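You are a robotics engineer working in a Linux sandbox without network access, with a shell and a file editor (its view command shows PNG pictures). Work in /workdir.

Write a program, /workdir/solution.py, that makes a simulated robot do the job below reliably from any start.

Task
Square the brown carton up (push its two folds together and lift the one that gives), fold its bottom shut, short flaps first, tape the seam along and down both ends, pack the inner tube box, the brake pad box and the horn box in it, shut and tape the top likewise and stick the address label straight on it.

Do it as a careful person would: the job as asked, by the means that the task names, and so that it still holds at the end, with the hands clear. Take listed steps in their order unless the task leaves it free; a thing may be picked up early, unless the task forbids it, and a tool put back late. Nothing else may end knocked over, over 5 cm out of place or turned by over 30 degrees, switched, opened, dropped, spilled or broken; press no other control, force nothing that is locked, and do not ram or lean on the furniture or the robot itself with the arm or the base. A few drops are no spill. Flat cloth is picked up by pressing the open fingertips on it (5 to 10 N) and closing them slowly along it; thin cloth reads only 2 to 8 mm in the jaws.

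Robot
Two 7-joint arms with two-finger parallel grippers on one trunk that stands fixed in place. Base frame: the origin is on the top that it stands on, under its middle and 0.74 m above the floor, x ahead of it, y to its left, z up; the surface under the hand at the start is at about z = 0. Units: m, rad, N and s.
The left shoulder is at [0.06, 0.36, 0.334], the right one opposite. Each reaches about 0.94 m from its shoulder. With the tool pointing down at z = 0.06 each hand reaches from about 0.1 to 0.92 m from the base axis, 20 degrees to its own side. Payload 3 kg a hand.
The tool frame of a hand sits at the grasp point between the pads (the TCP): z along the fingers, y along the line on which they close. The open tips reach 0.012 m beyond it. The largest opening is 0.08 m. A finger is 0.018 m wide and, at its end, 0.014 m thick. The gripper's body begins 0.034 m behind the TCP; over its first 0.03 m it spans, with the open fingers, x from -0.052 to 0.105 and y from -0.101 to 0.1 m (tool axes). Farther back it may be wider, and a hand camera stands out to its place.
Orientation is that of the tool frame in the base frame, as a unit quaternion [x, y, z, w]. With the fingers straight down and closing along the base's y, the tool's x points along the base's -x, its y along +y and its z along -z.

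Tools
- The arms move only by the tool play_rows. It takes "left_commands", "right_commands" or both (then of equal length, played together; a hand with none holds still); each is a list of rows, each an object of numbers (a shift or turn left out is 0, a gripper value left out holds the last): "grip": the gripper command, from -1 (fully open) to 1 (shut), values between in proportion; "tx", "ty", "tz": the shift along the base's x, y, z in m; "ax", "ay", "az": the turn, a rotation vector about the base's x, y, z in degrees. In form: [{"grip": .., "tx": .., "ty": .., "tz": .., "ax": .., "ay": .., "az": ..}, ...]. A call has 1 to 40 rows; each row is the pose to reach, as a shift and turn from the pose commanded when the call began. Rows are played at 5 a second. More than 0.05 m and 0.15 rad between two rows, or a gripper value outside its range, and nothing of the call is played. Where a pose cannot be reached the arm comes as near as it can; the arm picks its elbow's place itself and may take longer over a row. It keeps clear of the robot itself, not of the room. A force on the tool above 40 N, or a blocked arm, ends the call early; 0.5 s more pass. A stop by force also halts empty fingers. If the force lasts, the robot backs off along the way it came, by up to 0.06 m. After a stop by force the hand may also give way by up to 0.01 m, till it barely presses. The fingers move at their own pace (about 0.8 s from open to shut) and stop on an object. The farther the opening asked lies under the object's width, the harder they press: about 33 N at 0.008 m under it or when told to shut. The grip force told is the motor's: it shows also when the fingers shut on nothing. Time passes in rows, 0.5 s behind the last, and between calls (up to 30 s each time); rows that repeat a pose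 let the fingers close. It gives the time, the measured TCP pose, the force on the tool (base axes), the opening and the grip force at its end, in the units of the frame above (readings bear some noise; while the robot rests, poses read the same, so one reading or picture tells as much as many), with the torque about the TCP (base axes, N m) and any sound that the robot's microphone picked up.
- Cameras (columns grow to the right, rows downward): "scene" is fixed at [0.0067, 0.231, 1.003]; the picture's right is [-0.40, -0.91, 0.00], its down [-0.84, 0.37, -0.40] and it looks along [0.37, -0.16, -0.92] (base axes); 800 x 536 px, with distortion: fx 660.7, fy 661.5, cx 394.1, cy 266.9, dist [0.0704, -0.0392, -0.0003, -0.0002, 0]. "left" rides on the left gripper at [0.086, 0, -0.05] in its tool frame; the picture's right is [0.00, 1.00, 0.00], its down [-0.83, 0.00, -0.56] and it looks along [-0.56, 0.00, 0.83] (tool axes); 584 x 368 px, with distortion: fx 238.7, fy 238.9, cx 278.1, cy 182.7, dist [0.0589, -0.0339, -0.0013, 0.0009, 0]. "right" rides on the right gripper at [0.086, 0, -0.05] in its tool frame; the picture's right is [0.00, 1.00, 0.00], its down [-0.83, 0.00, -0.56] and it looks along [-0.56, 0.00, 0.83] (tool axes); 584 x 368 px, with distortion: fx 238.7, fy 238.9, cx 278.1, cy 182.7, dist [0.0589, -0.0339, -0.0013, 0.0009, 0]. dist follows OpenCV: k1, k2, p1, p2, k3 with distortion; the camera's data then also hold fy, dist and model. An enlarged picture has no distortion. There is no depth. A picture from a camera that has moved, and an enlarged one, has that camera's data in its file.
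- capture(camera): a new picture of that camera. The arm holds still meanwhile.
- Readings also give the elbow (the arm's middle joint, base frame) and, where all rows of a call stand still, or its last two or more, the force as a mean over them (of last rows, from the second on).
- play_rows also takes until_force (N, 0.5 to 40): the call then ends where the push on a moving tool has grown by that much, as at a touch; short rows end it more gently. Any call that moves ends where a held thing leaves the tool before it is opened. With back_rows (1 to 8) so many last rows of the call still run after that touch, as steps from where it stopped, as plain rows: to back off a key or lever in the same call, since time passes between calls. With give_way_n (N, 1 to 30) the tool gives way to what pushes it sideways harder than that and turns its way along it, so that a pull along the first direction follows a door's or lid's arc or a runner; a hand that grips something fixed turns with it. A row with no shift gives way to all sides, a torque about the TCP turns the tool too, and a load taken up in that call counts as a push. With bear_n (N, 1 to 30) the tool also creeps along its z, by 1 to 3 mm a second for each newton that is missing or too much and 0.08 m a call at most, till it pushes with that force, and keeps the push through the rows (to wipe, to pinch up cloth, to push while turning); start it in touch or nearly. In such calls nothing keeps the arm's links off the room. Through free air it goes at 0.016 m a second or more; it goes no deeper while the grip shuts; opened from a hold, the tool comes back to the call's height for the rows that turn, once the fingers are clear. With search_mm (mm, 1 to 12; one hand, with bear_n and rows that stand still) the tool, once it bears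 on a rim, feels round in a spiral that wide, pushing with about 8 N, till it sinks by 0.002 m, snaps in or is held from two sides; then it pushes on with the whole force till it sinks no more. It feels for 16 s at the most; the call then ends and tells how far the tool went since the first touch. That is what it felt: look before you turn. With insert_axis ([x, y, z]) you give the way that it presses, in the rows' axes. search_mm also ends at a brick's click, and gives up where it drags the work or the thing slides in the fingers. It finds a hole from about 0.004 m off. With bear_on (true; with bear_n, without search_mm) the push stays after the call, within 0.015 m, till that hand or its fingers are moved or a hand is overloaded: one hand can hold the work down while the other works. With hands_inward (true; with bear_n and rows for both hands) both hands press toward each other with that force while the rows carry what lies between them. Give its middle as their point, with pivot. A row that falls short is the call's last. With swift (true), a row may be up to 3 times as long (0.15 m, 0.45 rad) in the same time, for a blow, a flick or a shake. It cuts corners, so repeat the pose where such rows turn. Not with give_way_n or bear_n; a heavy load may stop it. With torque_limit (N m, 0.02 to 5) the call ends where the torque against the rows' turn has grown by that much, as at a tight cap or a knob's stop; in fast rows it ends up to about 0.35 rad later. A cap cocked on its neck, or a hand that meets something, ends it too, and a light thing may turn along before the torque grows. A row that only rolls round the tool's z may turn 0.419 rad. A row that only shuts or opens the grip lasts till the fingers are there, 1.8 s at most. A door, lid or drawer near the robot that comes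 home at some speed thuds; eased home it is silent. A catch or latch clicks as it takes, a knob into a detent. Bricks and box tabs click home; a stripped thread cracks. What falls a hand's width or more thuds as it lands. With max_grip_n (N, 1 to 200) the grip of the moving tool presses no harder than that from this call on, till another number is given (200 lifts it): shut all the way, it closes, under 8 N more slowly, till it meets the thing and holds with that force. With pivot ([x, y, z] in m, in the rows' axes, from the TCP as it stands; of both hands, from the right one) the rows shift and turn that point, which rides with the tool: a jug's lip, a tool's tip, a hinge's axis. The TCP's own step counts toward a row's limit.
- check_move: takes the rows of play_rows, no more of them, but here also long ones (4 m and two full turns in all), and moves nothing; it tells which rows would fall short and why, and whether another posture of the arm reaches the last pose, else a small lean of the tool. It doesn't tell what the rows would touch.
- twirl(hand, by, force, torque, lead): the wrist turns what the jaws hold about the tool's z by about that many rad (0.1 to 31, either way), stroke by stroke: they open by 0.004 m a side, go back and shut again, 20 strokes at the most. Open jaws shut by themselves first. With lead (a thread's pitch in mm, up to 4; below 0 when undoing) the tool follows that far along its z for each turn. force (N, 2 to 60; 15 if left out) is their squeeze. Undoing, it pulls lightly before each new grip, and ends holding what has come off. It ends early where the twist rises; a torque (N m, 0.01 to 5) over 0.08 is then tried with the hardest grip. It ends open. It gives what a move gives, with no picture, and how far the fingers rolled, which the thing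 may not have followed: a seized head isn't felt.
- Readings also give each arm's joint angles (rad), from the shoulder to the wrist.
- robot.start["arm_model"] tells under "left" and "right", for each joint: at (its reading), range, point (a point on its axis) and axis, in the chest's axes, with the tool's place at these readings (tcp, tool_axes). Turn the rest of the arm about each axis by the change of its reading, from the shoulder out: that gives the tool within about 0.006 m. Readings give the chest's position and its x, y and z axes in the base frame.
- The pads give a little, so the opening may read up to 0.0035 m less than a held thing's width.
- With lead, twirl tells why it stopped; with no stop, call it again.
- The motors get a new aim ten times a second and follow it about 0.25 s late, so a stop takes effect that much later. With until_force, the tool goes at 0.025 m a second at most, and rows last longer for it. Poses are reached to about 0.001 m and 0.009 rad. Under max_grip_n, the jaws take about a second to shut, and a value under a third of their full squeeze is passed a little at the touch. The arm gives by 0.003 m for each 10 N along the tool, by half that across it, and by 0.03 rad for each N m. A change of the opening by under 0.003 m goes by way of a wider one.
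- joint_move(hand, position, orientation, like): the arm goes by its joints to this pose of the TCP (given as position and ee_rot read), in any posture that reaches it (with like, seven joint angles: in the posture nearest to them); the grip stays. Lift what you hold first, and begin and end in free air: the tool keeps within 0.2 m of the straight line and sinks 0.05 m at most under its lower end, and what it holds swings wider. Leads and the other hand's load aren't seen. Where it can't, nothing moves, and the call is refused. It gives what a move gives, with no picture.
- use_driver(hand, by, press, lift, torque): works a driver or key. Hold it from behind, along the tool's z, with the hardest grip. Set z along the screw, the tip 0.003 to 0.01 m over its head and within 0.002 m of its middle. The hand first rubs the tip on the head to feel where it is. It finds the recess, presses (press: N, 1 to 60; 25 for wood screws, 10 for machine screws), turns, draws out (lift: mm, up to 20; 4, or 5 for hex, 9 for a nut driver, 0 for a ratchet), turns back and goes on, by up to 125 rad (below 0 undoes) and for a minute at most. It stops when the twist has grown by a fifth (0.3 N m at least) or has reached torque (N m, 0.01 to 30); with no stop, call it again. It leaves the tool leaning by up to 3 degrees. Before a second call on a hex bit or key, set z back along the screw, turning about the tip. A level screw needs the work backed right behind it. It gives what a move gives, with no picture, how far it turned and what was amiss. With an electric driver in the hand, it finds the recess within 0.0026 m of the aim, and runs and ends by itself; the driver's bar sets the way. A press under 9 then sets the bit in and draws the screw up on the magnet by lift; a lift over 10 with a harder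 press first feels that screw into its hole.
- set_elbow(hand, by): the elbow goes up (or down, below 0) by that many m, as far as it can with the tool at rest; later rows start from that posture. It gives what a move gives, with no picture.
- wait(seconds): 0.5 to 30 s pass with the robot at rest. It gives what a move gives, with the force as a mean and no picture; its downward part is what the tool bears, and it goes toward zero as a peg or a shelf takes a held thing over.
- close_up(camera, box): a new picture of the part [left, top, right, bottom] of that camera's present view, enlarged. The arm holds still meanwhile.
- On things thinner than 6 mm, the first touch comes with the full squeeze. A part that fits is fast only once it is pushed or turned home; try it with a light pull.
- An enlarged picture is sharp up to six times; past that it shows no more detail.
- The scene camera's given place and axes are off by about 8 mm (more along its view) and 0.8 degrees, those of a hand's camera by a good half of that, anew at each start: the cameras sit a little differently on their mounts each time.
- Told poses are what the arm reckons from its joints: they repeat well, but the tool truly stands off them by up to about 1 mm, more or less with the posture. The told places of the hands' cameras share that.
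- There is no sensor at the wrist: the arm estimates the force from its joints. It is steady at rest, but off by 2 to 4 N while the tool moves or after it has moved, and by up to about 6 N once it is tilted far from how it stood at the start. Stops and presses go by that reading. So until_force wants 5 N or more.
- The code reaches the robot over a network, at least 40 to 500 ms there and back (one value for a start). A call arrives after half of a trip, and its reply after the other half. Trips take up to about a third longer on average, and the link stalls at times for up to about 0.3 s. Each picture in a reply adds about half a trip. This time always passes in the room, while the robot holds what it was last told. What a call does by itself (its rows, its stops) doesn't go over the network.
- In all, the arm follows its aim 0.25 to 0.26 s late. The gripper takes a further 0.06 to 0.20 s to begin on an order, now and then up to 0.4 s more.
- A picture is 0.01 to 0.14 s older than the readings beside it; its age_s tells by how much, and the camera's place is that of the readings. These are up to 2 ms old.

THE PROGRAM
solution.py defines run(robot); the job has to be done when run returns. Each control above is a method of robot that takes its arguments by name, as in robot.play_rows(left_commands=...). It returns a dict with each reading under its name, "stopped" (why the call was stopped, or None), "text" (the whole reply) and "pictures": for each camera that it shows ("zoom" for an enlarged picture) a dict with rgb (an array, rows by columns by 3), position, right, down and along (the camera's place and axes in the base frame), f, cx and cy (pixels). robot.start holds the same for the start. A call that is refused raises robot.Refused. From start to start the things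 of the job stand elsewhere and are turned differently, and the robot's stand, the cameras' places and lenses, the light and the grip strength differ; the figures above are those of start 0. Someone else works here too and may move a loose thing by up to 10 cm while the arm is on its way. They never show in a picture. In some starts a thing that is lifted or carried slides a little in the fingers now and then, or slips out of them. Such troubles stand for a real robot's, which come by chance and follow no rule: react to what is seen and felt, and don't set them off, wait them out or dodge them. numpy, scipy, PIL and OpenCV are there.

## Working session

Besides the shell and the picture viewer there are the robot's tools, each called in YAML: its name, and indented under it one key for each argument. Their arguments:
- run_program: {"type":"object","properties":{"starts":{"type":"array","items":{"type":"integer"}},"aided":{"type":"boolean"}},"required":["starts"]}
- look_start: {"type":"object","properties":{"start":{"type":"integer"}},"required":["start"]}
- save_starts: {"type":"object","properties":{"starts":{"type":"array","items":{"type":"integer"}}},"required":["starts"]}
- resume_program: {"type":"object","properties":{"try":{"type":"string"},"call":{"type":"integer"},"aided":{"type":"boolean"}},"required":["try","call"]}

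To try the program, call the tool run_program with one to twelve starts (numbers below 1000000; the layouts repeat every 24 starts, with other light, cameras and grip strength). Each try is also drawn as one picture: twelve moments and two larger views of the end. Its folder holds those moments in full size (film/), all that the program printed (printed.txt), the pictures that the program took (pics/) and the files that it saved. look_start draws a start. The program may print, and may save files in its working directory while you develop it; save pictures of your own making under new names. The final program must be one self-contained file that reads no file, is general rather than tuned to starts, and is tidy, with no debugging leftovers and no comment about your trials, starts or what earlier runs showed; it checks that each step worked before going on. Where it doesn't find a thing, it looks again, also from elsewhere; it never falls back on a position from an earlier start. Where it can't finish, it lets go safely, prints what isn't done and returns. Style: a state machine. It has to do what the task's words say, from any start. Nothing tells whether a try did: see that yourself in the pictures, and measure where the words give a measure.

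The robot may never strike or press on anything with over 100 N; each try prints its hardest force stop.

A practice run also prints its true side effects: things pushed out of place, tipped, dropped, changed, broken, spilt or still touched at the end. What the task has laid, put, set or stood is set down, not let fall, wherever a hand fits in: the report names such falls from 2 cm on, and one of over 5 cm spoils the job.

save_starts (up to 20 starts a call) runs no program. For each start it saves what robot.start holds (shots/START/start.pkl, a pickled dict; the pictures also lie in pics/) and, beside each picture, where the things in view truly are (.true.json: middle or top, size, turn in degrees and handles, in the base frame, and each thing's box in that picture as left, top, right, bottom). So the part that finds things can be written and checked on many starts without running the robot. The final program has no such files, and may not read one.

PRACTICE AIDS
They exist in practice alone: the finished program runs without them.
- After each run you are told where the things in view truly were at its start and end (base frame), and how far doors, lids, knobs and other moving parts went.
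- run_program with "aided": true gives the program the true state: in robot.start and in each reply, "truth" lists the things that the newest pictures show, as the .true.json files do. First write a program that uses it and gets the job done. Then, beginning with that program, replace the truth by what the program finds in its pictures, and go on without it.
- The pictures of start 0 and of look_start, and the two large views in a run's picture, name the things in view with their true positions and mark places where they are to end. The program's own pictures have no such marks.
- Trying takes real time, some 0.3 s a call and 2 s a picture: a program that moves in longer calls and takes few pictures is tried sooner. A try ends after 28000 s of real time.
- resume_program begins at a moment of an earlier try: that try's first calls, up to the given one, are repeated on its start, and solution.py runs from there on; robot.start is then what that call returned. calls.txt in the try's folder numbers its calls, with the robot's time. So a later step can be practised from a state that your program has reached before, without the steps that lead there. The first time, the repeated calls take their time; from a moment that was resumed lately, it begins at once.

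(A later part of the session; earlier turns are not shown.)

```bash
cd /workdir; cat src/things.py src/look.py src/dev.py
```

```text
# The carton: half its outer length, height and width, its flaps' length, and how far out and up they are hinged.
HALF = vec(0.119, 0.053, 0.084)
FLAP, CARD = 0.0815, 0.004
HINGE = {"short": (0.117, 0.047), "long": (0.082, 0.051)}
SIDES = np.array([X, Z, -X, -Z])
FLAT = 2.0
# The carton's axes as it lies at first, stands on its top, lies on its back and stands on its bottom.
LYING, INVERTED, ON_BACK, UPRIGHT = (turn(Z, rad(-90)) @ turn(X, rad(a)) for a in (0, -90, 0, 90))


class Carton(Thing):
    """The carton: its middle, its axes (along, toward its top, across), the angle in its corners and those of its flaps.

    flaps[end][side] is 0 in line with the wall and 90 shut; end 0 is the bottom, and the sides go as in SIDES.
    """

    def __init__(self, p, R, corner=90.0, flaps=np.zeros((2, 4))):
        self.corner, self.flaps = corner, np.array(flaps, float)
        slant = vec(math.cos(rad(corner)), 0, math.sin(rad(corner)))
        parts = []
        for side, sign in enumerate((1, 1, -1, -1)):
            middle, along, half = (0.08 * sign * slant, X, 0.115) if side % 2 else (0.115 * sign * X, slant, 0.08)
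            out = np.cross(along, Y) * sign * (1 if side % 2 else -1)
            height = HINGE["long" if side % 2 else "short"][1]
            wall = cuboid((-half - 0.001, 0, -height), (half + 0.001, CARD, height))
            parts.append(middle + wall @ np.array([along, out, Y]))
            for up, angle in zip((-Y, Y), np.radians(self.flaps[:, side])):
                way = up * math.cos(angle) - out * math.sin(angle)
                plate = cuboid((0.002 - half, -CARD / 2, 0), (half - 0.002, CARD / 2, FLAP))
                parts.append(middle + out * CARD / 2 + up * height + plate @ np.array([along, np.cross(along, way), way]))
        super().__init__(parts, "brown", None, p, R)
        self.p[2] -= self.corners()[:, 2].min()
        self.end, self.standing = int(self.R[2, 1] > 0), abs(self.R[2, 1]) > 0.5
        self.slack = vec(0.05, 0.05, 0.5, 0.1 if corner < 4 else 3, *[8 if self.standing else 0.5] * 4)

    def varied(self, change):
        flaps = self.flaps.copy()
        flaps[self.end] += change[4:]
        return Carton(self.p + vec(*change[:2], 0), turn(Z, change[2]) @ self.R, self.corner + change[3], flaps)

    @property
    def along(self):
        """The way of the seam, toward the robot's right."""
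        return self.R[:, 0]

    @property
    def across(self):
        """The level way across the seam, away from the robot."""
        return np.cross(Z, self.along)

    def top(self, along=0.0, across=0.0, over=0.0):
        return self.p + along * self.along + across * self.across + (HALF[1] + over) * Z

    def hinge(self, kind, out):
        return self.p + out * HINGE[kind][0] + Z * HINGE[kind][1]

    def angle(self, out):
        """The angle of the upper flap on the side out."""
        return self.flaps[self.end, (SIDES @ self.R.T @ out).argmax()]

    def pair(self, kind):
        return self.flaps[self.end, int(kind == "long")::2]

    def folded(self, **angles):
        """The carton with its upper short or long flaps at these angles."""
        flaps = self.flaps.copy()
        for kind, angle in angles.items():
            flaps[self.end, int(kind == "long")::2] = angle
        return Carton(self.p, self.R, self.corner, flaps)

    def body(self):
        """Its walls as a block, short of their rim."""
        return Block(self.p - 0.02 * Z, self.R, 2 * HALF)

    def resting(self, p, R, lift=0.0):
        """The carton at p and turned to R, with its lowest corner this high over the table."""
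        new = Carton(p, R, self.corner, self.flaps)
        new.p[2] += lift
        return new

    def rolled(self, way, angle):
        """The carton tipped by angle degrees toward way, over its lowest edge on that side."""
        block = self.block()
        edge = block.p * (1, 1, 0) + way * (np.abs(way @ block.R) @ block.size / 2)
        R = turn(np.cross(Z, way), rad(angle))
        return self.placed(edge + R @ (self.p - edge), R @ self.R)

    def mishaps(self):
        """What the carton may be like after a step that went wrong."""
        if self.standing or self.corner > 78:
            return [self.resting(self.p, turn(self.along, rad(angle)) @ self.R) for angle in (90, -90)]
        return [Carton(self.p, self.R, corner) for corner in (FLAT, 20, 45, 65, 86)]

    def between(self, goal, count, lift=0.0):
        """Stages from here to goal, both included, with the lowest corner this high over the table."""
        stages = [Pose(self.p, self.R).toward(Pose(goal.p, goal.R), t) for t in np.linspace(0, 1, count)]
        return [self.resting(stage.p, stage.R, lift) for stage in stages]


def disc(x, y, radius, z):
    angles = np.arange(12) * math.pi / 6
    return np.column_stack([x + radius * np.cos(angles), y + radius * np.sin(angles), np.full(12, z)])


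def solid(low, high):
    return Block((vec(*low) + high) / 2, np.eye(3), vec(*high) - low)


def box(size, colour):
    return Thing([cuboid(-vec(*size) / 2, vec(*size) / 2)], colour, "not table", Z * size[2] / 2)


BOXES = {"inner tube box": box((0.105, 0.052, 0.05), "green"), "brake pad box": box((0.07, 0.046, 0.03), "red"),
         "horn box": box((0.075, 0.055, 0.045), "blue")}

# The tape gun lies on its side; its frame sits in the roller, with x along the handle. Its hub and handle are red.
GUN = Thing([disc(-0.103, 0.06, 0.038, 0.025), cuboid((-0.293, 0.023, -0.015), (-0.168, 0.0438, 0.015))], "red",
            p=0.029 * Z)
GUN.solids = {"gun roll": solid((-0.156, 0.007, -0.029), (-0.05, 0.113, 0.029)),
              "gun head": solid((-0.06, -0.012, -0.029), (0.013, 0.05, 0.029)),
              "gun handle": solid((-0.295, 0.02, -0.029), (-0.15, 0.047, 0.016))}

# The label's near end (-y) overhangs its feeder.
LABEL = Thing([cuboid((-0.038, -0.057, 0), (0.038, 0.057, 0.0002))], "white", p=0.0755 * Z)
LABEL.solids = {"feeder": solid((-0.06, -0.036, -0.0755), (0.06, 0.085, 0))}

# The leaflet leans back; the lower part of its face is enough to place it.
LEAFLET = Thing([np.array([(x, -0.095 + 0.608 * z, z) for x in (a, a + 0.042) for z in (0, 0.06)])
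                 for a in np.arange(-0.21, 0.2, 0.042)], "white", "not table")
LEAFLET.beside = [(x, -0.11, 0) for x in np.linspace(-0.2, 0.2, 30)] + [(x, -0.08, 0.025) for x in (-0.23, 0.23)] * 6
LEAFLET.solids = {"leaflet": Block((0, 0.03, 0.102), turn(X, rad(58.7)), (0.43, 0.31, 0.1))}


# The views of the whole table: the hand, the point looked at, the side that the camera stands on and its tilt.
SURVEY = [("right", (0.33, -0.38), 180, -5), ("right", (0.28, -0.2), 0, 27), ("right", (0.32, -0.05), -90, 25),
          ("right", (0.34, -0.05), 180, 15), ("left", (0.33, 0.45), 180, -5), ("left", (0.28, 0.3), 0, 27),
          ("left", (0.32, 0.1), 90, 25), ("left", (0.34, 0.05), 180, 15)]
SECOND_SURVEY = [("right", (0.35, -0.5), 90, 20), ("right", (0.25, -0.15), -45, 30), ("right", (0.25, 0.15), -30, 25),
                 ("left", (0.3, 0.58), -90, 15), ("left", (0.15, 0.35), 30, 35), ("left", (0.42, 0.3), 90, 20)]
# Where each thing is searched for: its model, the region's middle and reach, and the turns that it may have.
SEARCH = {"carton": (Carton(0 * Z, LYING, FLAT), (0.3, 0), (0.2, 0.35), range(-45, 46, 5)),
          "gun": (GUN, (0.47, -0.35), (0.25, 0.35), range(-90, 91, 5)),
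          "leaflet": (LEAFLET.placed(0 * Z, LYING), (0.61, 0), (0.09, 0.3), range(-20, 21, 4)),
          "label": (LABEL.placed(LABEL.p, LYING), (0.42, 0.33), (0.18, 0.3), range(-50, 51, 5)),
          **{name: (model, (0.27, 0.25), (0.3, 0.5), range(0, 180, 10)) for name, model in BOXES.items()}}
FOUND = 0.4


def settle_flaps(views, carton):
    """The carton with each upper flap at the angle that the views bear out, however far from the expected one."""
    for step in np.eye(8)[4:]:
        options = [carton.varied(step * (angle - step[4:] @ carton.flaps[carton.end])) for angle in range(-90, 91, 15)]
        best = max(options, key=lambda option: cover(views, option))
        if cover(views, best) > cover(views, carton) + 12:
            carton = max(fit(views, [best])[0], carton, key=lambda c: c.match - 0.02 * (c is carton))
    return carton


class Looker(Mover):
    """Arms that find the things with their hand cameras and keep track of them."""

    def __init__(self, robot):
        super().__init__(robot)
        self.cameras = {h: Camera() for h in HANDS}
        self.things, self.views = {}, []
        self.ends = [0.0, 0.0]

    @property
    def carton(self):
        return self.things["carton"]

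    def note(self, name, thing):
        self.things[name] = thing
        self.blocks.update(thing.blocks(name))

    def forget(self, name):
        """The thing no longer stands in the way."""
        for key in self.things[name].blocks(name):
            self.blocks.pop(key, None)

    def picture(self, hand):
        self.wait(0.5)
        hiding = [POLE]
        for h in HANDS:
            centres, radii, link = balls(h, self.joints(h), self.load[h])
            hiding.append(np.column_stack([centres, 1.1 * radii])[(link < 5) | (link == 7) | (h != hand)])
            pose, half = self.pose(h), self.width(h) / 2
            hiding.append([(*(pose.p + pose.R @ vec(0, side * (half + y), z)), radius) for side in (1, -1)
                           for y, z, radius in ((0.007, 0.002, 0.02), (0.016, -0.016, 0.02), (0.024, -0.032, 0.023))])
        hiding = np.concatenate(hiding)
        return View(self.robot.capture(camera=hand)["pictures"][hand], self.cameras[hand], hiding[:, :3], hiding[:, 3])

    def handle_width(self, hand, grip):
        """How wide the held gun's handle looks right under the camera; it grows as the gun's head sinks."""
        view, pose = self.picture(hand), self.pose(hand)
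        grid = np.stack(np.meshgrid(np.arange(-0.268, -0.24, 0.002), grip.p[1] + np.arange(-0.025, 0.025, 1e-4), 0.015), -1)
        pixels = view.project(pose.p + (grid[:, :, 0] - grip.p) @ grip.R @ pose.R.T)[0]
        red = view.read(view.colour("red"), pixels) > 0.5
        return 1e-4 * np.median(red[250:].cumprod(0).sum(0) + red[249::-1].cumprod(0).sum(0))

    def view(self, hand, target, side, tilt, distance, high=8):
        """A picture of target, as a list; it is empty if the hand can get to no place near that side."""
        options = [{hand: [view_pose(target, heading(side + d), k * tilt, far * distance, high)]}
                   for k, far in ((1, 1), (0.5, 1.2)) for d in (0, 20, -20, 45, -45, 75, -75)]
        room, plan, tracks = self.choose(options, tries=len(options))
        if room < 0.01:
            return []
        self.enter(plan, tracks)
        return [self.picture(hand)]

    def tour(self, stops):
        return [view for hand, xy, side, tilt in stops if hand not in self.busy
                for view in self.view(hand, vec(*xy, 0), side, tilt, 0.45, 0)]

    def seek(self, views, name, thing, reach, turns):
        """The thing's best place in the views, within reach of where it is given."""
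        rival = {"brake pad box": "gun", "label": "leaflet"}.get(name)
        avoid = self.things[rival].blocks(rival).values() if rival in self.things else ()
        return search(views, thing, reach, turns, avoid)

    def seek_anywhere(self, views, name):
        model, middle, reach, turns = SEARCH[name]
        if name == "carton" and name in self.things:
            model = self.carton
        return self.seek(views, name, model.placed((*middle, model.p[2]), model.R), reach, turns)

    def survey_table(self):
        """Find all the things, and learn the cameras' colours and mounts from the same pictures."""
        views, self.things = [], {}
        for stops in (SURVEY, SECOND_SURVEY):
            views += self.tour(stops)
            for camera in self.cameras.values():
                learn_table([view for view in views if view.camera is camera])
            for name in SEARCH:
                self.things[name] = self.seek_anywhere(views, name)
            found = fit(views, list(self.things.values()), list(self.cameras.values()), (12, 8, 8, 5, 5, 3, 2, 2))
            missing = [name for name, thing in zip(SEARCH, found) if thing.match < (0.2 if name == "leaflet" else FOUND)]
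            if not missing:
                self.blocks = {}
                for name, thing in zip(SEARCH, found):
                    self.note(name, thing)
                return self.measure_table(views)
        raise Trouble("not found: " + ", ".join(missing))

    def views_of(self, name, hands):
        thing = self.things[name]
        target, distance = (thing.p + 0.03 * Z, 0.38) if name == "carton" else (thing.block().p, 0.3)
        stops = [(h, side * np.sign(SHOULDER[h][1])) for side in (60, -20, -100, 150) for h in hands]
        stops += [(h, side) for side in (0, 90, -90) for h in HANDS if h not in hands and h not in self.busy]
        views = (view for hand, side in stops for view in self.view(hand, target, side, 28, distance))
        return list(itertools.islice(views, 2))

    def find(self, name, hands=HANDS, others=()):
        """Look at a thing where it should be, or may be like one of the others; failing that, all over the table."""
        thing = self.things[name]
        views = self.views_of(name, hands)
        turns = range(0, 180, 10) if name in BOXES else range(-40, 41, 5)
        best = fit(views, [thing])[0]
        if views and best.match < 0.85:
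            guesses = [*others] + [self.seek(views, name, guess, (0.11, 0.11), turns) for guess in (thing, *others)]
            best = max([best] + [fit(views, [guess])[0] for guess in guesses], key=lambda t: t.match - 0.04 * (t is not best))
        for stops in (SURVEY, SECOND_SURVEY):
            if best.match < FOUND:
                views += self.tour(stops)
                best = fit(views, [self.seek_anywhere(views, name)])[0]
        if best.match < FOUND:
            raise Trouble("the %s is not to be seen" % name)
        if name == "carton" and best.standing:
            best = settle_flaps(views, best)
        self.note(name, best)
        self.views = views
        return best

    def taped(self, hand):
        """Whether tape, which is warmer in colour than card, covers this hand's half of the seam and the end below it."""
        carton, end = self.carton, -np.sign(SHOULDER[hand][1])
        seam = [carton.top(end * along) for along in np.linspace(0, 0.11, 8)]
        wall = [carton.top(end * HALF[0], 0, -down) for down in np.linspace(0.012, 0.032, 5)]
        for tilt in (45, 30):
            views = self.view(hand, carton.top(0.06 * end), -90 * end, tilt, 0.32)
            warmth = [share(views, "warmth", np.array(seam + wall) + across * carton.across)[0]
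                      for across in (-0.055, 0.055, -0.004, 0.004)]
            covered = np.minimum(*warmth[2:]) > np.mean(warmth[:2], 0) + 0.08
            if views and min(covered[:8].mean(), covered[8:].mean()) > 0.7:
                return True
        return False

    def in_carton(self, name):
        """Whether the last views show this box's colour inside the carton."""
        carton = self.carton
        inside = np.array([carton.top(along, across, -0.055) for along in np.arange(-0.1, 0.101, 0.005)
                           for across in np.arange(-0.07, 0.071, 0.005)])
        return max(share([view], BOXES[name].colour, inside)[0].sum() for view in self.views) > 10

    def find_stuck(self, guess):
        """The label on the carton's top."""
        views = self.views_of("carton", HANDS)
        label = fit(views, [search(views, guess, (0.05, 0.05), range(-30, 31, 3))])[0]
        if label.match < FOUND:
            raise Trouble("the label is not on the carton")
        return label

    def confirm(self, name, hands):
        """Make sure, from where these hands are now, that nobody has moved the thing."""
        thing, views = self.things[name], [self.picture(hand) for hand in hands]
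        now = fit(views, [thing], spans=(24, 12, 8, 5, 3))[0]
        inner = np.array([thing.at(*part.mean(0) + 0.6 * (corner - part.mean(0))) for part in thing.parts for corner in part])
        filled, count = share(views, thing.edge, inner)
        shift = np.linalg.norm(now.block().p - thing.block().p)
        if (now.match > FOUND and shift > 0.008) or (filled * count).sum() < 0.6 * count.sum():
            raise Trouble("the %s has moved" % name)

    def measure_table(self, views):
        """Find the table's two ends: where, beyond the outermost things, its colour ends."""
        ys = np.concatenate([thing.corners()[:, 1] for thing in self.things.values()])
        for k, (first, step) in enumerate(((ys.min(), -0.01), (ys.max(), 0.01))):
            outward = first + step * np.arange(2, 40)
            taken, count = share(views, "not table", np.stack(np.meshgrid(np.arange(0.15, 0.5, 0.01), outward, 0), -1)[:, :, 0])
            bare = ((taken < 0.3) & (count > 0)).mean(1) > 0.6
            self.ends[k] = outward[np.append(bare[:-1], False).argmin()] - step

    def on_table(self, points):
        return self.ends[0] + 0.035 < points[:, 1].min() and points[:, 1].max() < self.ends[1] - 0.025


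# ---- development only ----
import pickle as _pk, traceback as _tb, base64 as _b64, zlib as _zl, time as _time, os as _os
np.set_printoptions(precision=0, suppress=True, linewidth=200)
RESUME=None; STOP=None; LOUD=()
class Logged:
    def __init__(s,robot):
        s._r=robot; s.start=robot.start; s.Refused=robot.Refused; s.dry=getattr(type(robot),'dry_',False); s.n=0
        s.log=[('start',{},{k:v for k,v in robot.start.items() if k!='pictures'})]; s.T={t['name']:t for t in robot.start.get('truth',[])}
    def __getattr__(s,n):
        def call(**k):
            try: r=getattr(s._r,n)(**k)
            except s.Refused as e:
                ('no way there' in str(e) or print('  REFUSED',n,k.get('hand',''),str(e)[:70])); s.log.append(('refused',k,{})); raise
            s.n+=1; s.log.append((n,k,{q:v for q,v in r.items() if q!='pictures'}))
            for t in r.get('truth',[]): s.T[t['name']]=dict(t,n=s.n)
            return r
        return call
def fit_carton(T):
    T={n[13:]:t for n,t in T.items() if n.startswith('brown carton')}
    al=[T[n]['now'] if n!='back wall' else 180-T[n]['now'] for n in ('left wall','right wall','back wall') if n in T]
    al=rad(np.mean(al)) if al else rad(88); d=vec(math.cos(al),0,math.sin(al)); o=vec(-d[2],0,d[0])
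    W={'front':vec(0,0,0),'left':vec(-.115,0,.002)+.08*d+.002*o,'right':vec(.115,0,.002)+.08*d-.002*o,'back':vec(0,0,.004)+.16*d}
    A,B=[],[]; F=np.full((2,4),np.nan)
    for w,p in W.items():
        n='' if w=='front' else w+' wall'
        if n in T: A.append(p); B.append(T[n]['centre'])
        for e,s in (('top',1),('bottom',-1)):
            n='%s %s flap'%(w,e)
            if n in T: A.append(p+Y*s*(.051 if w in ('front','back') else .047)); B.append(T[n]['pivot']); F[int(s>0),('right','back','left','front').index(w)]=T[n]['now']
    A,B=np.array(A),np.array(B)
    if len(A)<3 or np.linalg.matrix_rank(A-A.mean(0),1e-3)<2: return None
    R=Rot.align_vectors(B-B.mean(0),A-A.mean(0))[0].as_matrix()
    return B.mean(0)-R@A.mean(0)+R@(vec(0,0,.002)+.08*d),R,math.degrees(al),F
def why(a,total,index,plan,tracks,touching=(),instead=None,**k):
    blocks={n:b for n,b in {**a.blocks,**(instead or {})}.items() if b is not None}
    s='#%d %.0f'%(index,1e3*total)
    if total>=.0149: return s
    s+=(' apart %.0f arms %.0f'%(1e3*hands_apart(plan),1e3*arms_apart(tracks['left'],tracks['right'],a.load).min()) if len(plan)>1 else '')
    for hand,Q in tracks.items():
        room=clearances(hand,Q,blocks,None if len(plan)>1 or 'shared' in k else a.others(hand) if other(hand) in a.busy else balls(other(hand),PARKED,FINGER_BALLS)[:2],a.load[hand])
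        n=min(room,key=lambda n:room[n].min()); hr=hand_room(dense(plan)[hand],blocks,touching); h=min(hr,key=hr.get)
        s+=' |%s %s %.0f@%d/%d'%(hand[0],n,1e3*room[n].min(),room[n].argmin(),len(Q))+(' %s %.0f'%(h[5:],1e3*hr[h]) if hr[h]<.006 else '')
    return s
TRUE={'gun':'red tape gun','label':'address label','stuck label':'address label','leaflet':'carton leaflet'}
VIEWS=[]; FINDS=[]; _vi=View.__init__
def _vrec(s,picture,camera,centres,radii):
    _vi(s,picture,camera,centres,radii); VIEWS.append((camera,np.float32(centres),np.float32(radii)))
View.__init__=_vrec
class Dev(Job):
    line=''; state=''
    def say(s,t): s.line+=' '+t
    def flush(s):
        if s.line: print(s.line)
        s.line=''
    def approach(s,options,need=0.0,**k):
        room,plan,tracks=s.choose(options,**k); s.say('['+(why(s,room,options.index(plan),plan,tracks,**k) if plan else 'no plan')+']')
        if room<need: raise Trouble('it is out of reach')
        s.enter(plan,tracks); return plan
    def release(s,hand,grip):
        s.say('put%s'%(s.aim[hand].p[:2]*100)); Job.release(s,hand,grip)
    def grasp(s,hand,name,*k):
        s.say(hand[0]+'-'+name[:4]); Job.grasp(s,hand,name,*k); s.robot.dry or s.say('w%.1f'%(1e3*s.width(hand)))
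    def cdesc(s,c):
        t='(%.0f,%.0f,%.0f a%.0f m%.2f)'%(*c.p[:2]*1e3,math.degrees(c.yaw)+90,c.corner,c.match)
        f=fit_carton({n:t for n,t in s.robot.T.items() if t.get('n',0)>=s.robot.n-8}) if not s.robot.dry else None
        if f:
            t+=' err(%.1f,%.1f,%.1f,%.1f a%.0f)'%(*(c.p-f[0])*1e3,math.degrees(rotvec(c.R@f[1].T)[2]),c.corner-f[2])
            if abs(c.R[2,1])>.5: t+=' fl%s/%s'%(c.flaps[c.end],f[3][c.end])
        elif abs(c.R[2,1])>.5 and not s.robot.dry: t+=' fl%s'%c.flaps[c.end]
        return ' '.join(t.replace('.]',']').replace('. ',' ').split())
    def find(s,name,hands=HANDS,others=()):
        if s.robot.dry: s.views_of(name,hands); return s.things[name]
        i=len(VIEWS); rec=[s.state,name,freeze(s.things[name]),[freeze(o) for o in others],i]; FINDS.append(rec)
        try: t=Job.find(s,name,hands,others)
        finally: rec+=[len(VIEWS),dict(s.robot.T),s.robot.n]
        q=s.robot.T.get(TRUE.get(name,name))
        if name=='carton': s.say(s.cdesc(t))
        elif q: s.say('%s err(%.1f,%.1f,%.0f) m%.2f'%(name[:5],*1e3*(((t.at(-.1415,.0505,0) if name=='gun' else t.p)-q['centre'])@t.R)[:2],(math.degrees(t.yaw)-q['yaw']+90)%180-90,t.match))
        else: s.say('%s m%.2f'%(name[:5],t.match))
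        return t
    def handle_width(s,hand,grip):
        if s.robot.dry: return .0215
        w=Job.handle_width(s,hand,grip)
        q=s.robot.T['red tape gun']; p=s.pose(hand); G=p.R@GRIP.R.T; o=p.p-G@GRIP.p; c=(q['centre']-o)@G; h=(q['handles'][0]-o)@G
        s.say('hw%.1f(x%.1f z%.1f a%.1f)'%(1e3*w,1e3*(c[0]+.1415),500*(c[2]+h[2]),math.degrees((h[2]-c[2])/.093))); return w
    def taped(s,hand): return s.robot.dry or Job.taped(s,hand)
    def in_carton(s,name): return s.robot.dry or Job.in_carton(s,name)
    def find_stuck(s,guess):
        if s.robot.dry: return guess
        t=Job.find_stuck(s,guess); q=s.robot.T['address label']; c=s.carton
        s.say('stuck m%.2f err%s true(%.0f,%.0f,%.0f y%.0f t%s)'%(t.match,1e3*(t.p-q['centre']),*1e3*(q['centre']-c.top())@np.array([c.along,c.across,Z]).T,q['yaw']-math.degrees(c.yaw),q.get('tilt'))); return t
    def picture(s,hand): return None if s.robot.dry else Job.picture(s,hand)
    def confirm(s,name,hands):
        if not s.robot.dry: Job.confirm(s,name,hands)
    def survey_table(s):
        if not s.robot.dry: Job.survey_table(s); return s.say('ends%s'%(100*np.array(s.ends)))
        s.tour(SURVEY); s.blocks={}; T=s.robot.T
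        for n,(m,*_) in SEARCH.items():
            q=T[TRUE.get(n,'brown carton' if n=='carton' else n)]; R=turn(Z,rad(q['yaw'])); p=vec(*q['centre'][:2],m.p[2])+R@{'carton':vec(.08,0,0),'gun':vec(.1415,-.0505,0)}.get(n,0*X); s.note(n,m.placed(p,R))
        e=max(s.things['leaflet'].p[1]+.58,max(s.things[n].p[1] for n in [*BOXES,'label'])+.08); s.ends=[e-1.2,e]
    def go(s,**how):
        if s.robot.dry: s.robot._r.job=s
        try: Job.go(s,**how)
        finally:
            if s.state in LOUD and not s.robot.dry:
                t=' '.join('%s%s'%(h[0],s.force(h)) for h in HANDS if h in how); f=fit_carton({t['name']:t for t in s.reply.get('truth',[])})
                if f: t+=' c%s %.0f a%.0f %s'%(f[0]*1e3,math.degrees(math.atan2(f[1][1,0],f[1][0,0]))+90,f[2],f[3][int(f[1][2,1]>0)] if abs(f[1][2,1])>.5 else '')
                s.say('\n    '+' '.join(t.replace('.]',']').replace('. ',' ').split())+' '+str(s.reply.get('heard',''))[:20])
    def step(s,state):
        s.flush(); s.state=state; s.line='%d %s:'%(s.robot.n+s.base,state)
        if state==STOP: s.flush(); return 'done'
        if not s.robot.dry:
            keep={k:v for k,v in s.__dict__.items() if k in ('things','blocks','load','busy','held','holding','ends','stuck','gun_home','to_pack','handle_seen','cameras','aim','bare_map')}
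            s.saved[s.robot.n+s.base]=(state,freeze(keep))
        try: return Job.step(s,state)
        finally: s.flush()
    def recover(s):
        if s.robot.dry or ONCE: raise RuntimeError('no recovery')
        Job.recover(s)
ONCE=False
def freeze(o):
    if isinstance(o,dict): return {k:freeze(v) for k,v in o.items()}
    if isinstance(o,(Thing,Block,Pose,Camera)): return ('@',type(o).__name__,freeze(o.__dict__))
    return copy.deepcopy(o)
def thaw(o):
    if isinstance(o,dict): return {k:thaw(v) for k,v in o.items()}
    if isinstance(o,tuple) and len(o)==3 and isinstance(o[0],str) and o[0]=='@':
        n=globals()[o[1]].__new__(globals()[o[1]]); n.__dict__.update(thaw(o[2]))
        if o[1]=='Carton': n.standing=abs(n.R[2,1])>.5
        return n
    return o
def run(robot):
    L=Logged(robot); a=Dev(L); a.saved={}; a.base=0; state='survey'
    if RESUME:
        a.base,state,keep=_pk.loads(_zl.decompress(_b64.b64decode(RESUME))); a.__dict__.update(thaw(keep)); a.sync()
    try: a.run(state)
    except Exception as e:
        a.flush(); f=_tb.extract_tb(e.__traceback__); print('CRASH',repr(e),[(x.name,x.lineno) for x in f[-4:]] if 'no recovery' not in str(e) else '')
    finally:
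        a.flush()
        if not L.dry: _pk.dump(L.log,open('log.pkl','wb')); _pk.dump(a.saved,open('states.pkl','wb')); _pk.dump(([([h for h in HANDS if a.cameras[h] is c][0],x,r) for c,x,r in VIEWS],FINDS,freeze(a.cameras)),open('views.pkl','wb'))
```

```bash
cd /workdir; cat src/nav.py; cat tmp/lr.py tmp/gh.py tmp/ed.py; ls runs | tail -12
```

```text
class Trouble(Exception):
    """A step did not work."""


def other(hand):
    return HANDS[hand == "left"]


def swept(hand, track, load=()):
    centres, radii, _ = balls(hand, track, load)
    return centres.reshape(-1, 3), np.tile(radii, len(track))


def nearest(postures, chains):
    return np.linalg.norm(postures[:, None] - np.array([chain[-1] for chain in chains]), axis=-1).argmin(1)


class Mover(Arms):
    """Arms that know the room: they choose postures and swing between them without touching anything."""

    def __init__(self, robot):
        super().__init__(robot)
        self.blocks = {}
        self.load = {h: [] for h in HANDS}
        self.busy = set()
        self.random = np.random.default_rng(0)

    def others(self, hand):
        h = other(hand)
        return balls(h, self.joints(h), self.load[h] + FINGER_BALLS)[:2]

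    def free_room(self, hand, q):
        """The room (..., kinds) that postures leave in free air, fingers and load included."""
        load = self.load[hand] + FINGER_BALLS
        c, r, _ = balls(hand, q, load)
        room = clearances(hand, q, self.blocks, self.others(hand), load, free=True)
        room["joints"], room["self"] = room["joints"] + 0.02, room["self"] + 0.01
        return np.stack(list(room.values()) + [(c[..., 5:, 2] - r[5:]).min(-1)], -1)

    def fit(self, hand, path, blocks, others, until, later):
        """Some unlike ways (steps, n, 7) for an arm to follow a tool path, and the room that each leaves."""
        q = postures(hand, path[0], 0.06)
        q = q[least(clearances(hand, q, blocks, others, self.load[hand])) > -0.02] if len(q) else q
        if not len(q):
            return None, np.full(1, -1.0)
        track = follow(hand, q, path)
        room = clearances(hand, track, blocks, others, self.load[hand])
        if others is not None:
            room["other arm"][until:] = 1
        if later:
            room["later"] = np.tile(clearances(hand, track[-1], {}, later)["other arm"], (len(path), 1))
        strides = np.array([max(0.2, stride(a, b)) for a, b in zip(path[:1] + path, path)])
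        room["pace"] = 0.08 * (0.75 - np.abs(np.diff(track, axis=0, prepend=track[:1])).max(-1) / strides[:, None])
        room = least(room).min(0)
        keep = []
        for i in np.argsort(-room):
            if len(keep) < 12 and all(np.abs(q[i] - q[k]).max() > 0.12 for k in keep):
                keep.append(i)
        return track[:, keep], room[keep]

    def choose(self, options, touching=(), instead=None, enough=0.025, tries=12, shared=None, later=None,
               idle=PARKED):
        """The best of several plans, each a tool path for one hand or both; earlier plans win a tie.

        Gives the room that it leaves, the plan and the postures along it. The fingers may touch the
        things named in touching, and instead replaces blocks (None: leaves one out). A busy arm stays
        where it is, with shared for only so many waypoints; an idle one is taken to be in the posture idle.
        later gives, for a hand, the balls of the other arm's next work, which it has to end clear of.
        """
        blocks = {name: block for name, block in {**self.blocks, **(instead or {})}.items() if block is not None}
        ranked = [(min([3 * min(hand_room(w, blocks, touching).values()) for w in dense(plan).values()]
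                       + [1.5 * hands_apart(plan)]), plan) for plan in options]
        ranked.sort(key=lambda entry: -min(entry[0], enough))
        best = (-1.0, None, None)
        for limit, plan in ranked[:tries]:
            if min(limit, enough) <= best[0]:
                break
            tracks, room, cost = {}, np.full((1, 1), limit), 0
            for hand, path in dense(plan).items():
                others = None if other(hand) in plan else self.others(hand) if other(hand) in self.busy \
                    else balls(other(hand), idle, FINGER_BALLS)[:2]
                until = len(dense({hand: plan[hand][:shared]})[hand])
                tracks[hand], margin = self.fit(hand, path, blocks, others, until, (later or {}).get(hand))
                shape = (-1, 1) if hand == "left" else (1, -1)
                room = np.minimum(room, margin.reshape(shape))
                if room.max() <= best[0]:
                    break
                cost = cost + np.linalg.norm(tracks[hand][0] - self.joints(hand), axis=1).reshape(shape)
            else:
                if len(plan) > 1:
                    apart = arms_apart(tracks["left"][:, :, None], tracks["right"][:, None], self.load)
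                    room = np.minimum(room, apart.min(0))
                pick = np.unravel_index((np.minimum(room, enough) + 0.2 * room - 0.0008 * cost).argmax(), room.shape)
                if room[pick] > best[0]:
                    best = (min(room[pick], enough), plan, {h: t[:, pick[HANDS.index(h)]] for h, t in tracks.items()})
        return best

    def line_free(self, hand, a, b, need):
        """Whether straight joint paths from a to b (both (..., 7)) leave the room needed."""
        t = np.linspace(0, 1, 25).reshape((-1,) + (1,) * max(np.ndim(a), np.ndim(b)))
        q = a + (b - a) * t
        tcp = links(q)[-1][0]
        stray = np.linalg.norm(tcp - tcp[0] - (tcp[-1] - tcp[0]) * t, axis=-1).max(0) > 0.19
        sinks = tcp[..., 2].min(0) < np.minimum(tcp[0, ..., 2], tcp[-1, ..., 2]) - 0.045
        return ~stray & ~sinks & (self.free_room(hand, q) >= need).all((0, -1))

    def route(self, hand, goal, wish):
        """Postures to swing through, the goal last: two trees of straight legs grow till they meet."""
        start = self.joints(hand)
        need = np.minimum(wish, self.free_room(hand, np.array([start, goal])).min(0) - 0.003)
        if self.line_free(hand, start, goal, need):
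            return [goal]
        trees = [[[start]], [[goal]]]
        for i in range(80):
            grown, facing = trees[i % 2], trees[1 - i % 2]
            need = np.minimum(need, wish + 0.005 - i / 4000)
            aims = start + (goal - start) * self.random.uniform(0, 1, (40, 1))
            aims = np.clip(aims + self.random.normal(0, 0.5 + i / 80, (40, 7)), JOINT_LO + 0.1, JOINT_HI - 0.1)
            stems = [grown[k] for k in nearest(aims, grown)]
            roots = np.array([chain[-1] for chain in stems])
            tips = roots + (aims - roots) * self.random.uniform(0.1, 0.7, (40, 1))
            good = self.line_free(hand, roots, tips, need) & (self.free_room(hand, tips) > need + 0.005).all(-1)
            new = [stems[k] + [tips[k]] for k in np.flatnonzero(good)]
            if not new:
                continue
            grown += new
            mates = [facing[k] for k in nearest(tips[good], facing)]
            met = self.line_free(hand, tips[good], np.array([chain[-1] for chain in mates]), need)
            found = [self.shorten(hand, (new[k] + mates[k][::-1])[::-1 if i % 2 else 1], need)
                     for k in np.flatnonzero(met)[:5]]
            if found:
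                return min(found, key=lambda c: np.linalg.norm(np.diff(c, axis=0), axis=1).sum() + len(c))[1:]
        return None

    def shorten(self, hand, chain, need):
        out, i = [chain[0]], 0
        while i < len(chain) - 1:
            free = self.line_free(hand, chain[i], np.array(chain[i + 1:]), need)
            i += 1 + max(np.flatnonzero(free), default=0)
            out.append(chain[i])
        return out

    def sweep(self, hand, pose, goal):
        """One straight swing of the joints; in halves where the robot refuses the whole."""
        try:
            self.check(self.swing(hand, pose, goal))
        except self.robot.Refused:
            if np.abs(goal - self.joints(hand)).max() < 0.5:
                raise
            half = (goal + self.joints(hand)) / 2
            self.sweep(hand, forward(hand, half), half)
            self.sweep(hand, pose, goal)

    def travel(self, hand, pose, goal):
        """Swing through free air to a pose, in the posture goal."""
        if np.abs(goal - self.joints(hand)).max() < 0.25 and np.linalg.norm(pose.p - self.aim[hand].p) < 0.03:
            return self.go(**{hand: pose.moved(0)})
        for wish in (0.028, 0.04, 0.05, 0.025):
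            chain = self.route(hand, goal, wish)
            try:
                for q in chain or ():
                    self.sweep(hand, pose if q is chain[-1] else forward(hand, q), q)
                if chain:
                    return
            except self.robot.Refused:
                self.sync(hand)
            if other(hand) not in self.busy and not self.parked(other(hand)):
                self.busy.add(hand)
                try:
                    self.park(other(hand))
                finally:
                    self.busy.discard(hand)
            else:
                self.move(**{hand: self.aim[hand].moved(0.03 * Z)})
        raise Trouble("the %s arm finds no way" % hand)

    def check(self, stop):
        if stop:
            raise Trouble(stop)

    def go(self, **how):
        """A move that has to reach its end."""
        self.check(self.move(**how))

    def parked(self, hand):
        return np.abs(self.joints(hand) - PARKED).max() < 0.2

    def park(self, hand):
        if not self.parked(hand):
            self.travel(hand, forward(hand, PARKED), PARKED)

    def enter(self, plan, tracks):
        """Bring the hands to the start of a plan, the one first that has more room there."""
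        room = {h: ball_gap(*balls(h, t[::3], self.load[h])[:2], *self.others(h)) for h, t in tracks.items()}
        order = sorted(plan, key=lambda h: -room[h][0])
        first = order[0]
        if other(first) not in self.busy and (room[first][0] if len(plan) > 1 else room[first].min()) < 0.05:
            self.park(other(first))
        self.travel(first, plan[first][0], tracks[first][0])
        if len(plan) > 1:
            self.busy.add(first)
            try:
                self.travel(order[1], plan[order[1]][0], tracks[order[1]][0])
            finally:
                self.busy.discard(first)
        if any(path[0].grip is not None for path in plan.values()):
            self.play({h: [self.aim[h].moved(0, path[0].grip)] for h, path in plan.items()})

    def approach(self, options, need=0.0, **limits):
        """Go to the start of the best plan, in postures that can follow it; gives that plan."""
        room, plan, tracks = self.choose(options, **limits)
        if room < need:
            raise Trouble("it is out of reach")
        self.enter(plan, tracks)
        return plan
# usage: lr.py RUN base a b hand [rows]  -> calls a..b (numbers as in calls.txt), carton truth
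import pickle,sys,numpy as np
sys.path.insert(0,'/workdir'); import solution as S
np.set_printoptions(precision=0,suppress=True,linewidth=200)
L=[e for e in pickle.load(open('/workdir/runs/%s/log.pkl'%sys.argv[1],'rb')) if e[0]!='refused']; base=int(sys.argv[2]); hs=sys.argv[5].split(',')
T={}
for i,(n,k,r) in enumerate(L):
    for t in r.get('truth',[]): T[t['name']]=t
    if not int(sys.argv[3])<=i+base<=int(sys.argv[4]) or n in ('capture','close_up'): continue
    s='%d %s'%(i+base,n[:5])
    for h in hs:
        R=S.Rot.from_quat(r[h+'_ee_rot']).as_matrix()
        s+=' %s%s z%s F%s w%.1f'%(h[0],np.array(r[h+'_position'])*1e3,R[:,2]*100,np.array(r[h+'_wrist_force']),r[h+'_width']*1e3)
    f=S.fit_carton({t['name']:t for t in r.get('truth',[])})
    if f: s+=' C%s %.1f %s'%(f[0]*1e3,np.degrees(np.arctan2(f[1][1,0],f[1][0,0]))+90,f[3][int(f[1][2,1]>0)])
    for nm in sys.argv[6:]:
        s+=' '.join(' %s%s y%s t%s'%(nm,np.array(t['centre'])*1e3,t.get('yaw'),t.get('tilt')) for t in r.get('truth',[]) if nm in t['name'])
    print(' '.join((s+' '+str(r.get('heard',''))+' '+str(r['stopped'] or '')[:80]).replace('.]',']').replace('. ',' ').split()))
# gun in hand: gh.py RUN base
import pickle,sys,numpy as np
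sys.path.insert(0,'/workdir'); import solution as S
np.set_printoptions(precision=1,suppress=True,linewidth=200)
L=[e for e in pickle.load(open('/workdir/runs/%s/log.pkl'%sys.argv[1],'rb')) if e[0]!='refused']; base=int(sys.argv[2])
for i,(n,k,r) in enumerate(L):
    g=[t for t in r.get('truth',[]) if 'gun' in t['name']]
    if n=='capture' or not g or not .015<r['right_width']<.03: continue
    g=g[0]; R=S.Rot.from_quat(r['right_ee_rot']).as_matrix(); p=np.array(r['right_position'])
    G=R@S.GRIP.R.T; o=p-G@S.GRIP.p
    print(i+base,n[:5],'t%.0f'%r['clock'],'c',((g['centre']-o)@G-(-.1415,.0505,0))*1e3,'h',((g['handles'][0]-o)@G)*1e3,'tilt',g['tilt'],'exp %.1f'%np.degrees(np.arccos(G[2,2])),'w%.1f'%(r['right_width']*1e3),r.get('heard',''))
def sub(f,a,b):
    s=open('/workdir/src/'+f).read(); assert s.count(a)==1,(f,a,s.count(a)); open('/workdir/src/'+f,'w').write(s.replace(a,b))
def cut(f,a,b,new=''):
    s=open('/workdir/src/'+f).read(); assert s.count(a)==1,(f,a,s.count(a)); i=s.index(a); j=s.index(b,i+len(a)); open('/workdir/src/'+f,'w').write(s[:i]+new+s[j:])
041_start5
041_start6
041_start7
041_start8
041_start9
042_start12
043_start12
044_start12
045_start12
046_start12
047_start12
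048_start12
```

```bash
cd /workdir; cat runs/047_start12/printed.txt | cut -c1-260 | head -60; ls runs/048_start12 runs/048_start12/film; head -5 runs/048_start12/calls.txt; cat runs/048_start12/printed.txt | head
```

```text
  REFUSED joint_move left it found no way there; nothing moved
  REFUSED joint_move left it found no way there; nothing moved
200 fold_long: [#0 25] 
    l[-1 -2 8] r[-1 -0 -1] c[277 3 131] -1 a88 [101 -60 100 -62]  
    l[-1 -1 0] r[ 1 -4 25] c[273 5 131] 1 a88 [ 90 90 90 -58]  
    l[-0 -1 1] r[ 1 -3 25] c[273 5 131] 1 a88 [ 90 90 90 -58]  [#0 25] 
    l[-6 -2 6] c[275 5 131] 1 a88 [ 90 90 90 -65]  
    l[-5 3 5] c[274 5 131] 1 a88 [90 90 90 84]  
    l[-4 -1 2] c[274 5 131] 1 a88 [90 90 90 85]  
    l[-3 5 14] c[274 5 131] 1 a88 [90 90 90 90]  
    r[ 2 2 -0] c[275 5 132] 1 a88 [90 90 90 90]  (274,4,0 a88 m0.92) err(-0.9,-0.1,1.1,-0.8 a0) fl[90 90 88 90]/[90 90 90 90]
235 tape: gun err(-2.2,-0.8,-0) m0.87 [#0 15 |r joints 28@3/7 at gun roll 5] 
    r[ 0 1 -1] c[275 4 131] 1 a88 [90 90 90 90]  r-gun w21.9 hw21.6(x2.3 z0.4 a0.2) 
    r[ 1 1 -4] c[275 4 131] 1 a88 [90 90 90 90]  
    r[ 1 0 -5] c[275 4 131] 1 a88 [90 90 90 90]  [#0 25] hw22.6(x1.9 z-0.5 a2.9) 
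    r[ 0 6 -5] c[274 4 131] 1 a88 [90 90 90 90]  
    r[ 0 8 -6] c[274 4 131] 1 a88 [90 90 90 90]  
    r[ 1 10 -6] c[274 4 131] 1 a88 [90 90 90 90] rip 
    r[-1 7 10] c[274 4 131] 1 a88 [90 90 90 90] rip 
    r[-2 6 0] c[274 4 131] 1 a88 [90 90 90 90] rip, rip, rip, rip,  [#1 25] 
    l[-1 -0 1] c[274 3 131] 1 a88 [90 90 90 90]  
    l[-2 3 7] c[275 3 131] 1 a88 [90 90 90 90]  
    r[-1 0 -5] c[275 3 131] 1 a88 [90 90 90 90] rip, rip 
    r[-0 2 -5] c[275 4 131] 1 a88 [90 90 90 90] snap 
    l[-1 -2 -0] r[-0 5 -5] c[274 6 132] 1 a88 [90 90 90 90]  
    r[-0 2 -2] c[275 6 132] 1 a88 [90 nan nan nan]  put[ 30. -45.] 
    r[ 0 0 -0] c[275 6 132] 1 a88 [90 nan nan nan] 
282 check_tape: (276,5,1 a88 m0.80) err(2.0,-0.9,0.9,0.1 a-0) fl[89 84 87 85]/[90 90 90 90]
299 lay_down: [#3 20] 
    l[ 1 -1 0] r[0 4 2] c[274 6 132] 1 a88 [90 90 90 90]  
    l[ 0 6 -0] r[-1 -4 0] c[275 5 132] 1 a88 [90 90 90 90]  
    l[ 0 6 -1] r[ 1 -3 -2] c[277 5 140] 1 a88 [90 90 90 90]  
    l[-0 7 0] r[-0 -7 -0] c[349 -0 144] 0 a88  
    l[1 6 3] r[ 0 -8 2] c[292 -1 84] 0 a88  
    l[ 0 -2 1] r[0 1 0] c[292 -1 84] 0 a88  
    l[-0 -1 2] r[-1 1 -0] c[292 -1 84] 0 a88  (293,-1,-1 a88 m0.88) err(1.4,-0.4,0.4,-0.7 a0)
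325 stand_up: [#0 25] 
    r[0 3 1] c[292 -1 84] 0 a88  
    r[-0 -2 8] c[273 -1 52] 0 a88 [-0 0 0 1]  
    r[-1 0 2] c[273 -1 52] 0 a88 [-0 0 0 1]  (276,-2,-1 a88 m0.63) err(3.5,-0.6,9.3,-0.9 a-0) fl[ 7 4 7 30]/[-0 0 0 1]
345 spread_long: [#0 -10 apart -7 arms -10 |l pole -4@9/15 |r self 27@0/15]
spread_long: it is out of reach
CRASH RuntimeError('no recovery') 
runs/048_start12:
calls.txt
film
film.png
log.pkl
pics
printed.txt
solution.py
states.pkl
views.pkl

runs/048_start12/film:
00_429s.png
01_454s.png
02_480s.png
03_506s.png
04_536s.png
05_565s.png
06_565s.png
07_597s.png
08_629s.png
09_663s.png
10_700s.png
11_702s.png
1 1.1 s play_rows
2 4.0 s joint_move
3 6.3 s joint_move
4 7.6 s wait
5 7.8 s capture
282 check_tape: (234,-302,13 a88 m0.53) err(-0.9,0.7,0.9,-0.1 a0) fl[90 90 81 88]/[90 90 90 90]
check_tape: the tape does not cover the seam and both ends
CRASH RuntimeError('no recovery') 
```

```bash
cd /workdir; grep -n "" runs/048_start12/calls.txt | sed -n '200,250p' | cut -c1-200; ls runs | head -50 | tr '\n' ' '
```

```text
200:200 429.6 s capture
201:201 433.1 s joint_move
202:202 435.2 s joint_move
203:203 438.1 s joint_move
204:204 439.5 s joint_move
205:205 441.2 s play_rows
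206:206 444.1 s joint_move
207:207 446.1 s joint_move
208:208 447.9 s play_rows
209:209 449.3 s wait
210:210 449.5 s capture
211:211 450.9 s wait
212:212 451.1 s capture
213:213 454.3 s play_rows
214:214 463.1 s play_rows
215:215 470.6 s play_rows
216:216 472.4 s play_rows
217:217 477.0 s joint_move
218:218 479.6 s joint_move
219:219 481.8 s joint_move
220:220 484.1 s joint_move
221:221 486.5 s joint_move
222:222 488.2 s play_rows
223:223 489.8 s play_rows
224:224 498.5 s play_rows
225:225 502.9 s play_rows
226:226 506.1 s play_rows
227:227 507.6 s play_rows
228:228 509.4 s play_rows
229:229 510.9 s joint_move
230:230 514.1 s joint_move
231:231 515.4 s wait
232:232 515.6 s capture
233:233 519.3 s joint_move
234:234 520.5 s wait
235:235 520.8 s capture
236:236 525.9 s joint_move
237:237 527.1 s wait
238:238 527.3 s capture
239:239 529.6 s joint_move
240:240 530.9 s wait
241:241 531.1 s capture
242:242 536.1 s joint_move
243:243 537.7 s play_rows
244:244 538.9 s wait
245:245 539.2 s capture
246:246 541.1 s play_rows
247:247 542.8 s play_rows
248:248 544.1 s wait
249:249 544.3 s capture
250:250 545.8 s play_rows
003_start0 004_start22 005_start0 006_start0 007_start0 008_start9 009_start9 010_start12 011_start23 012_start22 013_start23 014_start10 015_start10 016_start10 017_start22 018_start22 019_start22 020_start22 021_start22 022_start22 023_start12 024_start12 025_start12 026_start12 027_start12 028_start12 029_start12 030_start12 031_start12 032_start12 033_start12 034_start12 035_start12 036_start12 037_start12 038_start12 039_start12 040_start12 041_start0 041_start1 041_start10 041_start11 041_start2 041_start3 041_start4 041_start5 041_start6 041_start7 041_start8 041_start9 
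```

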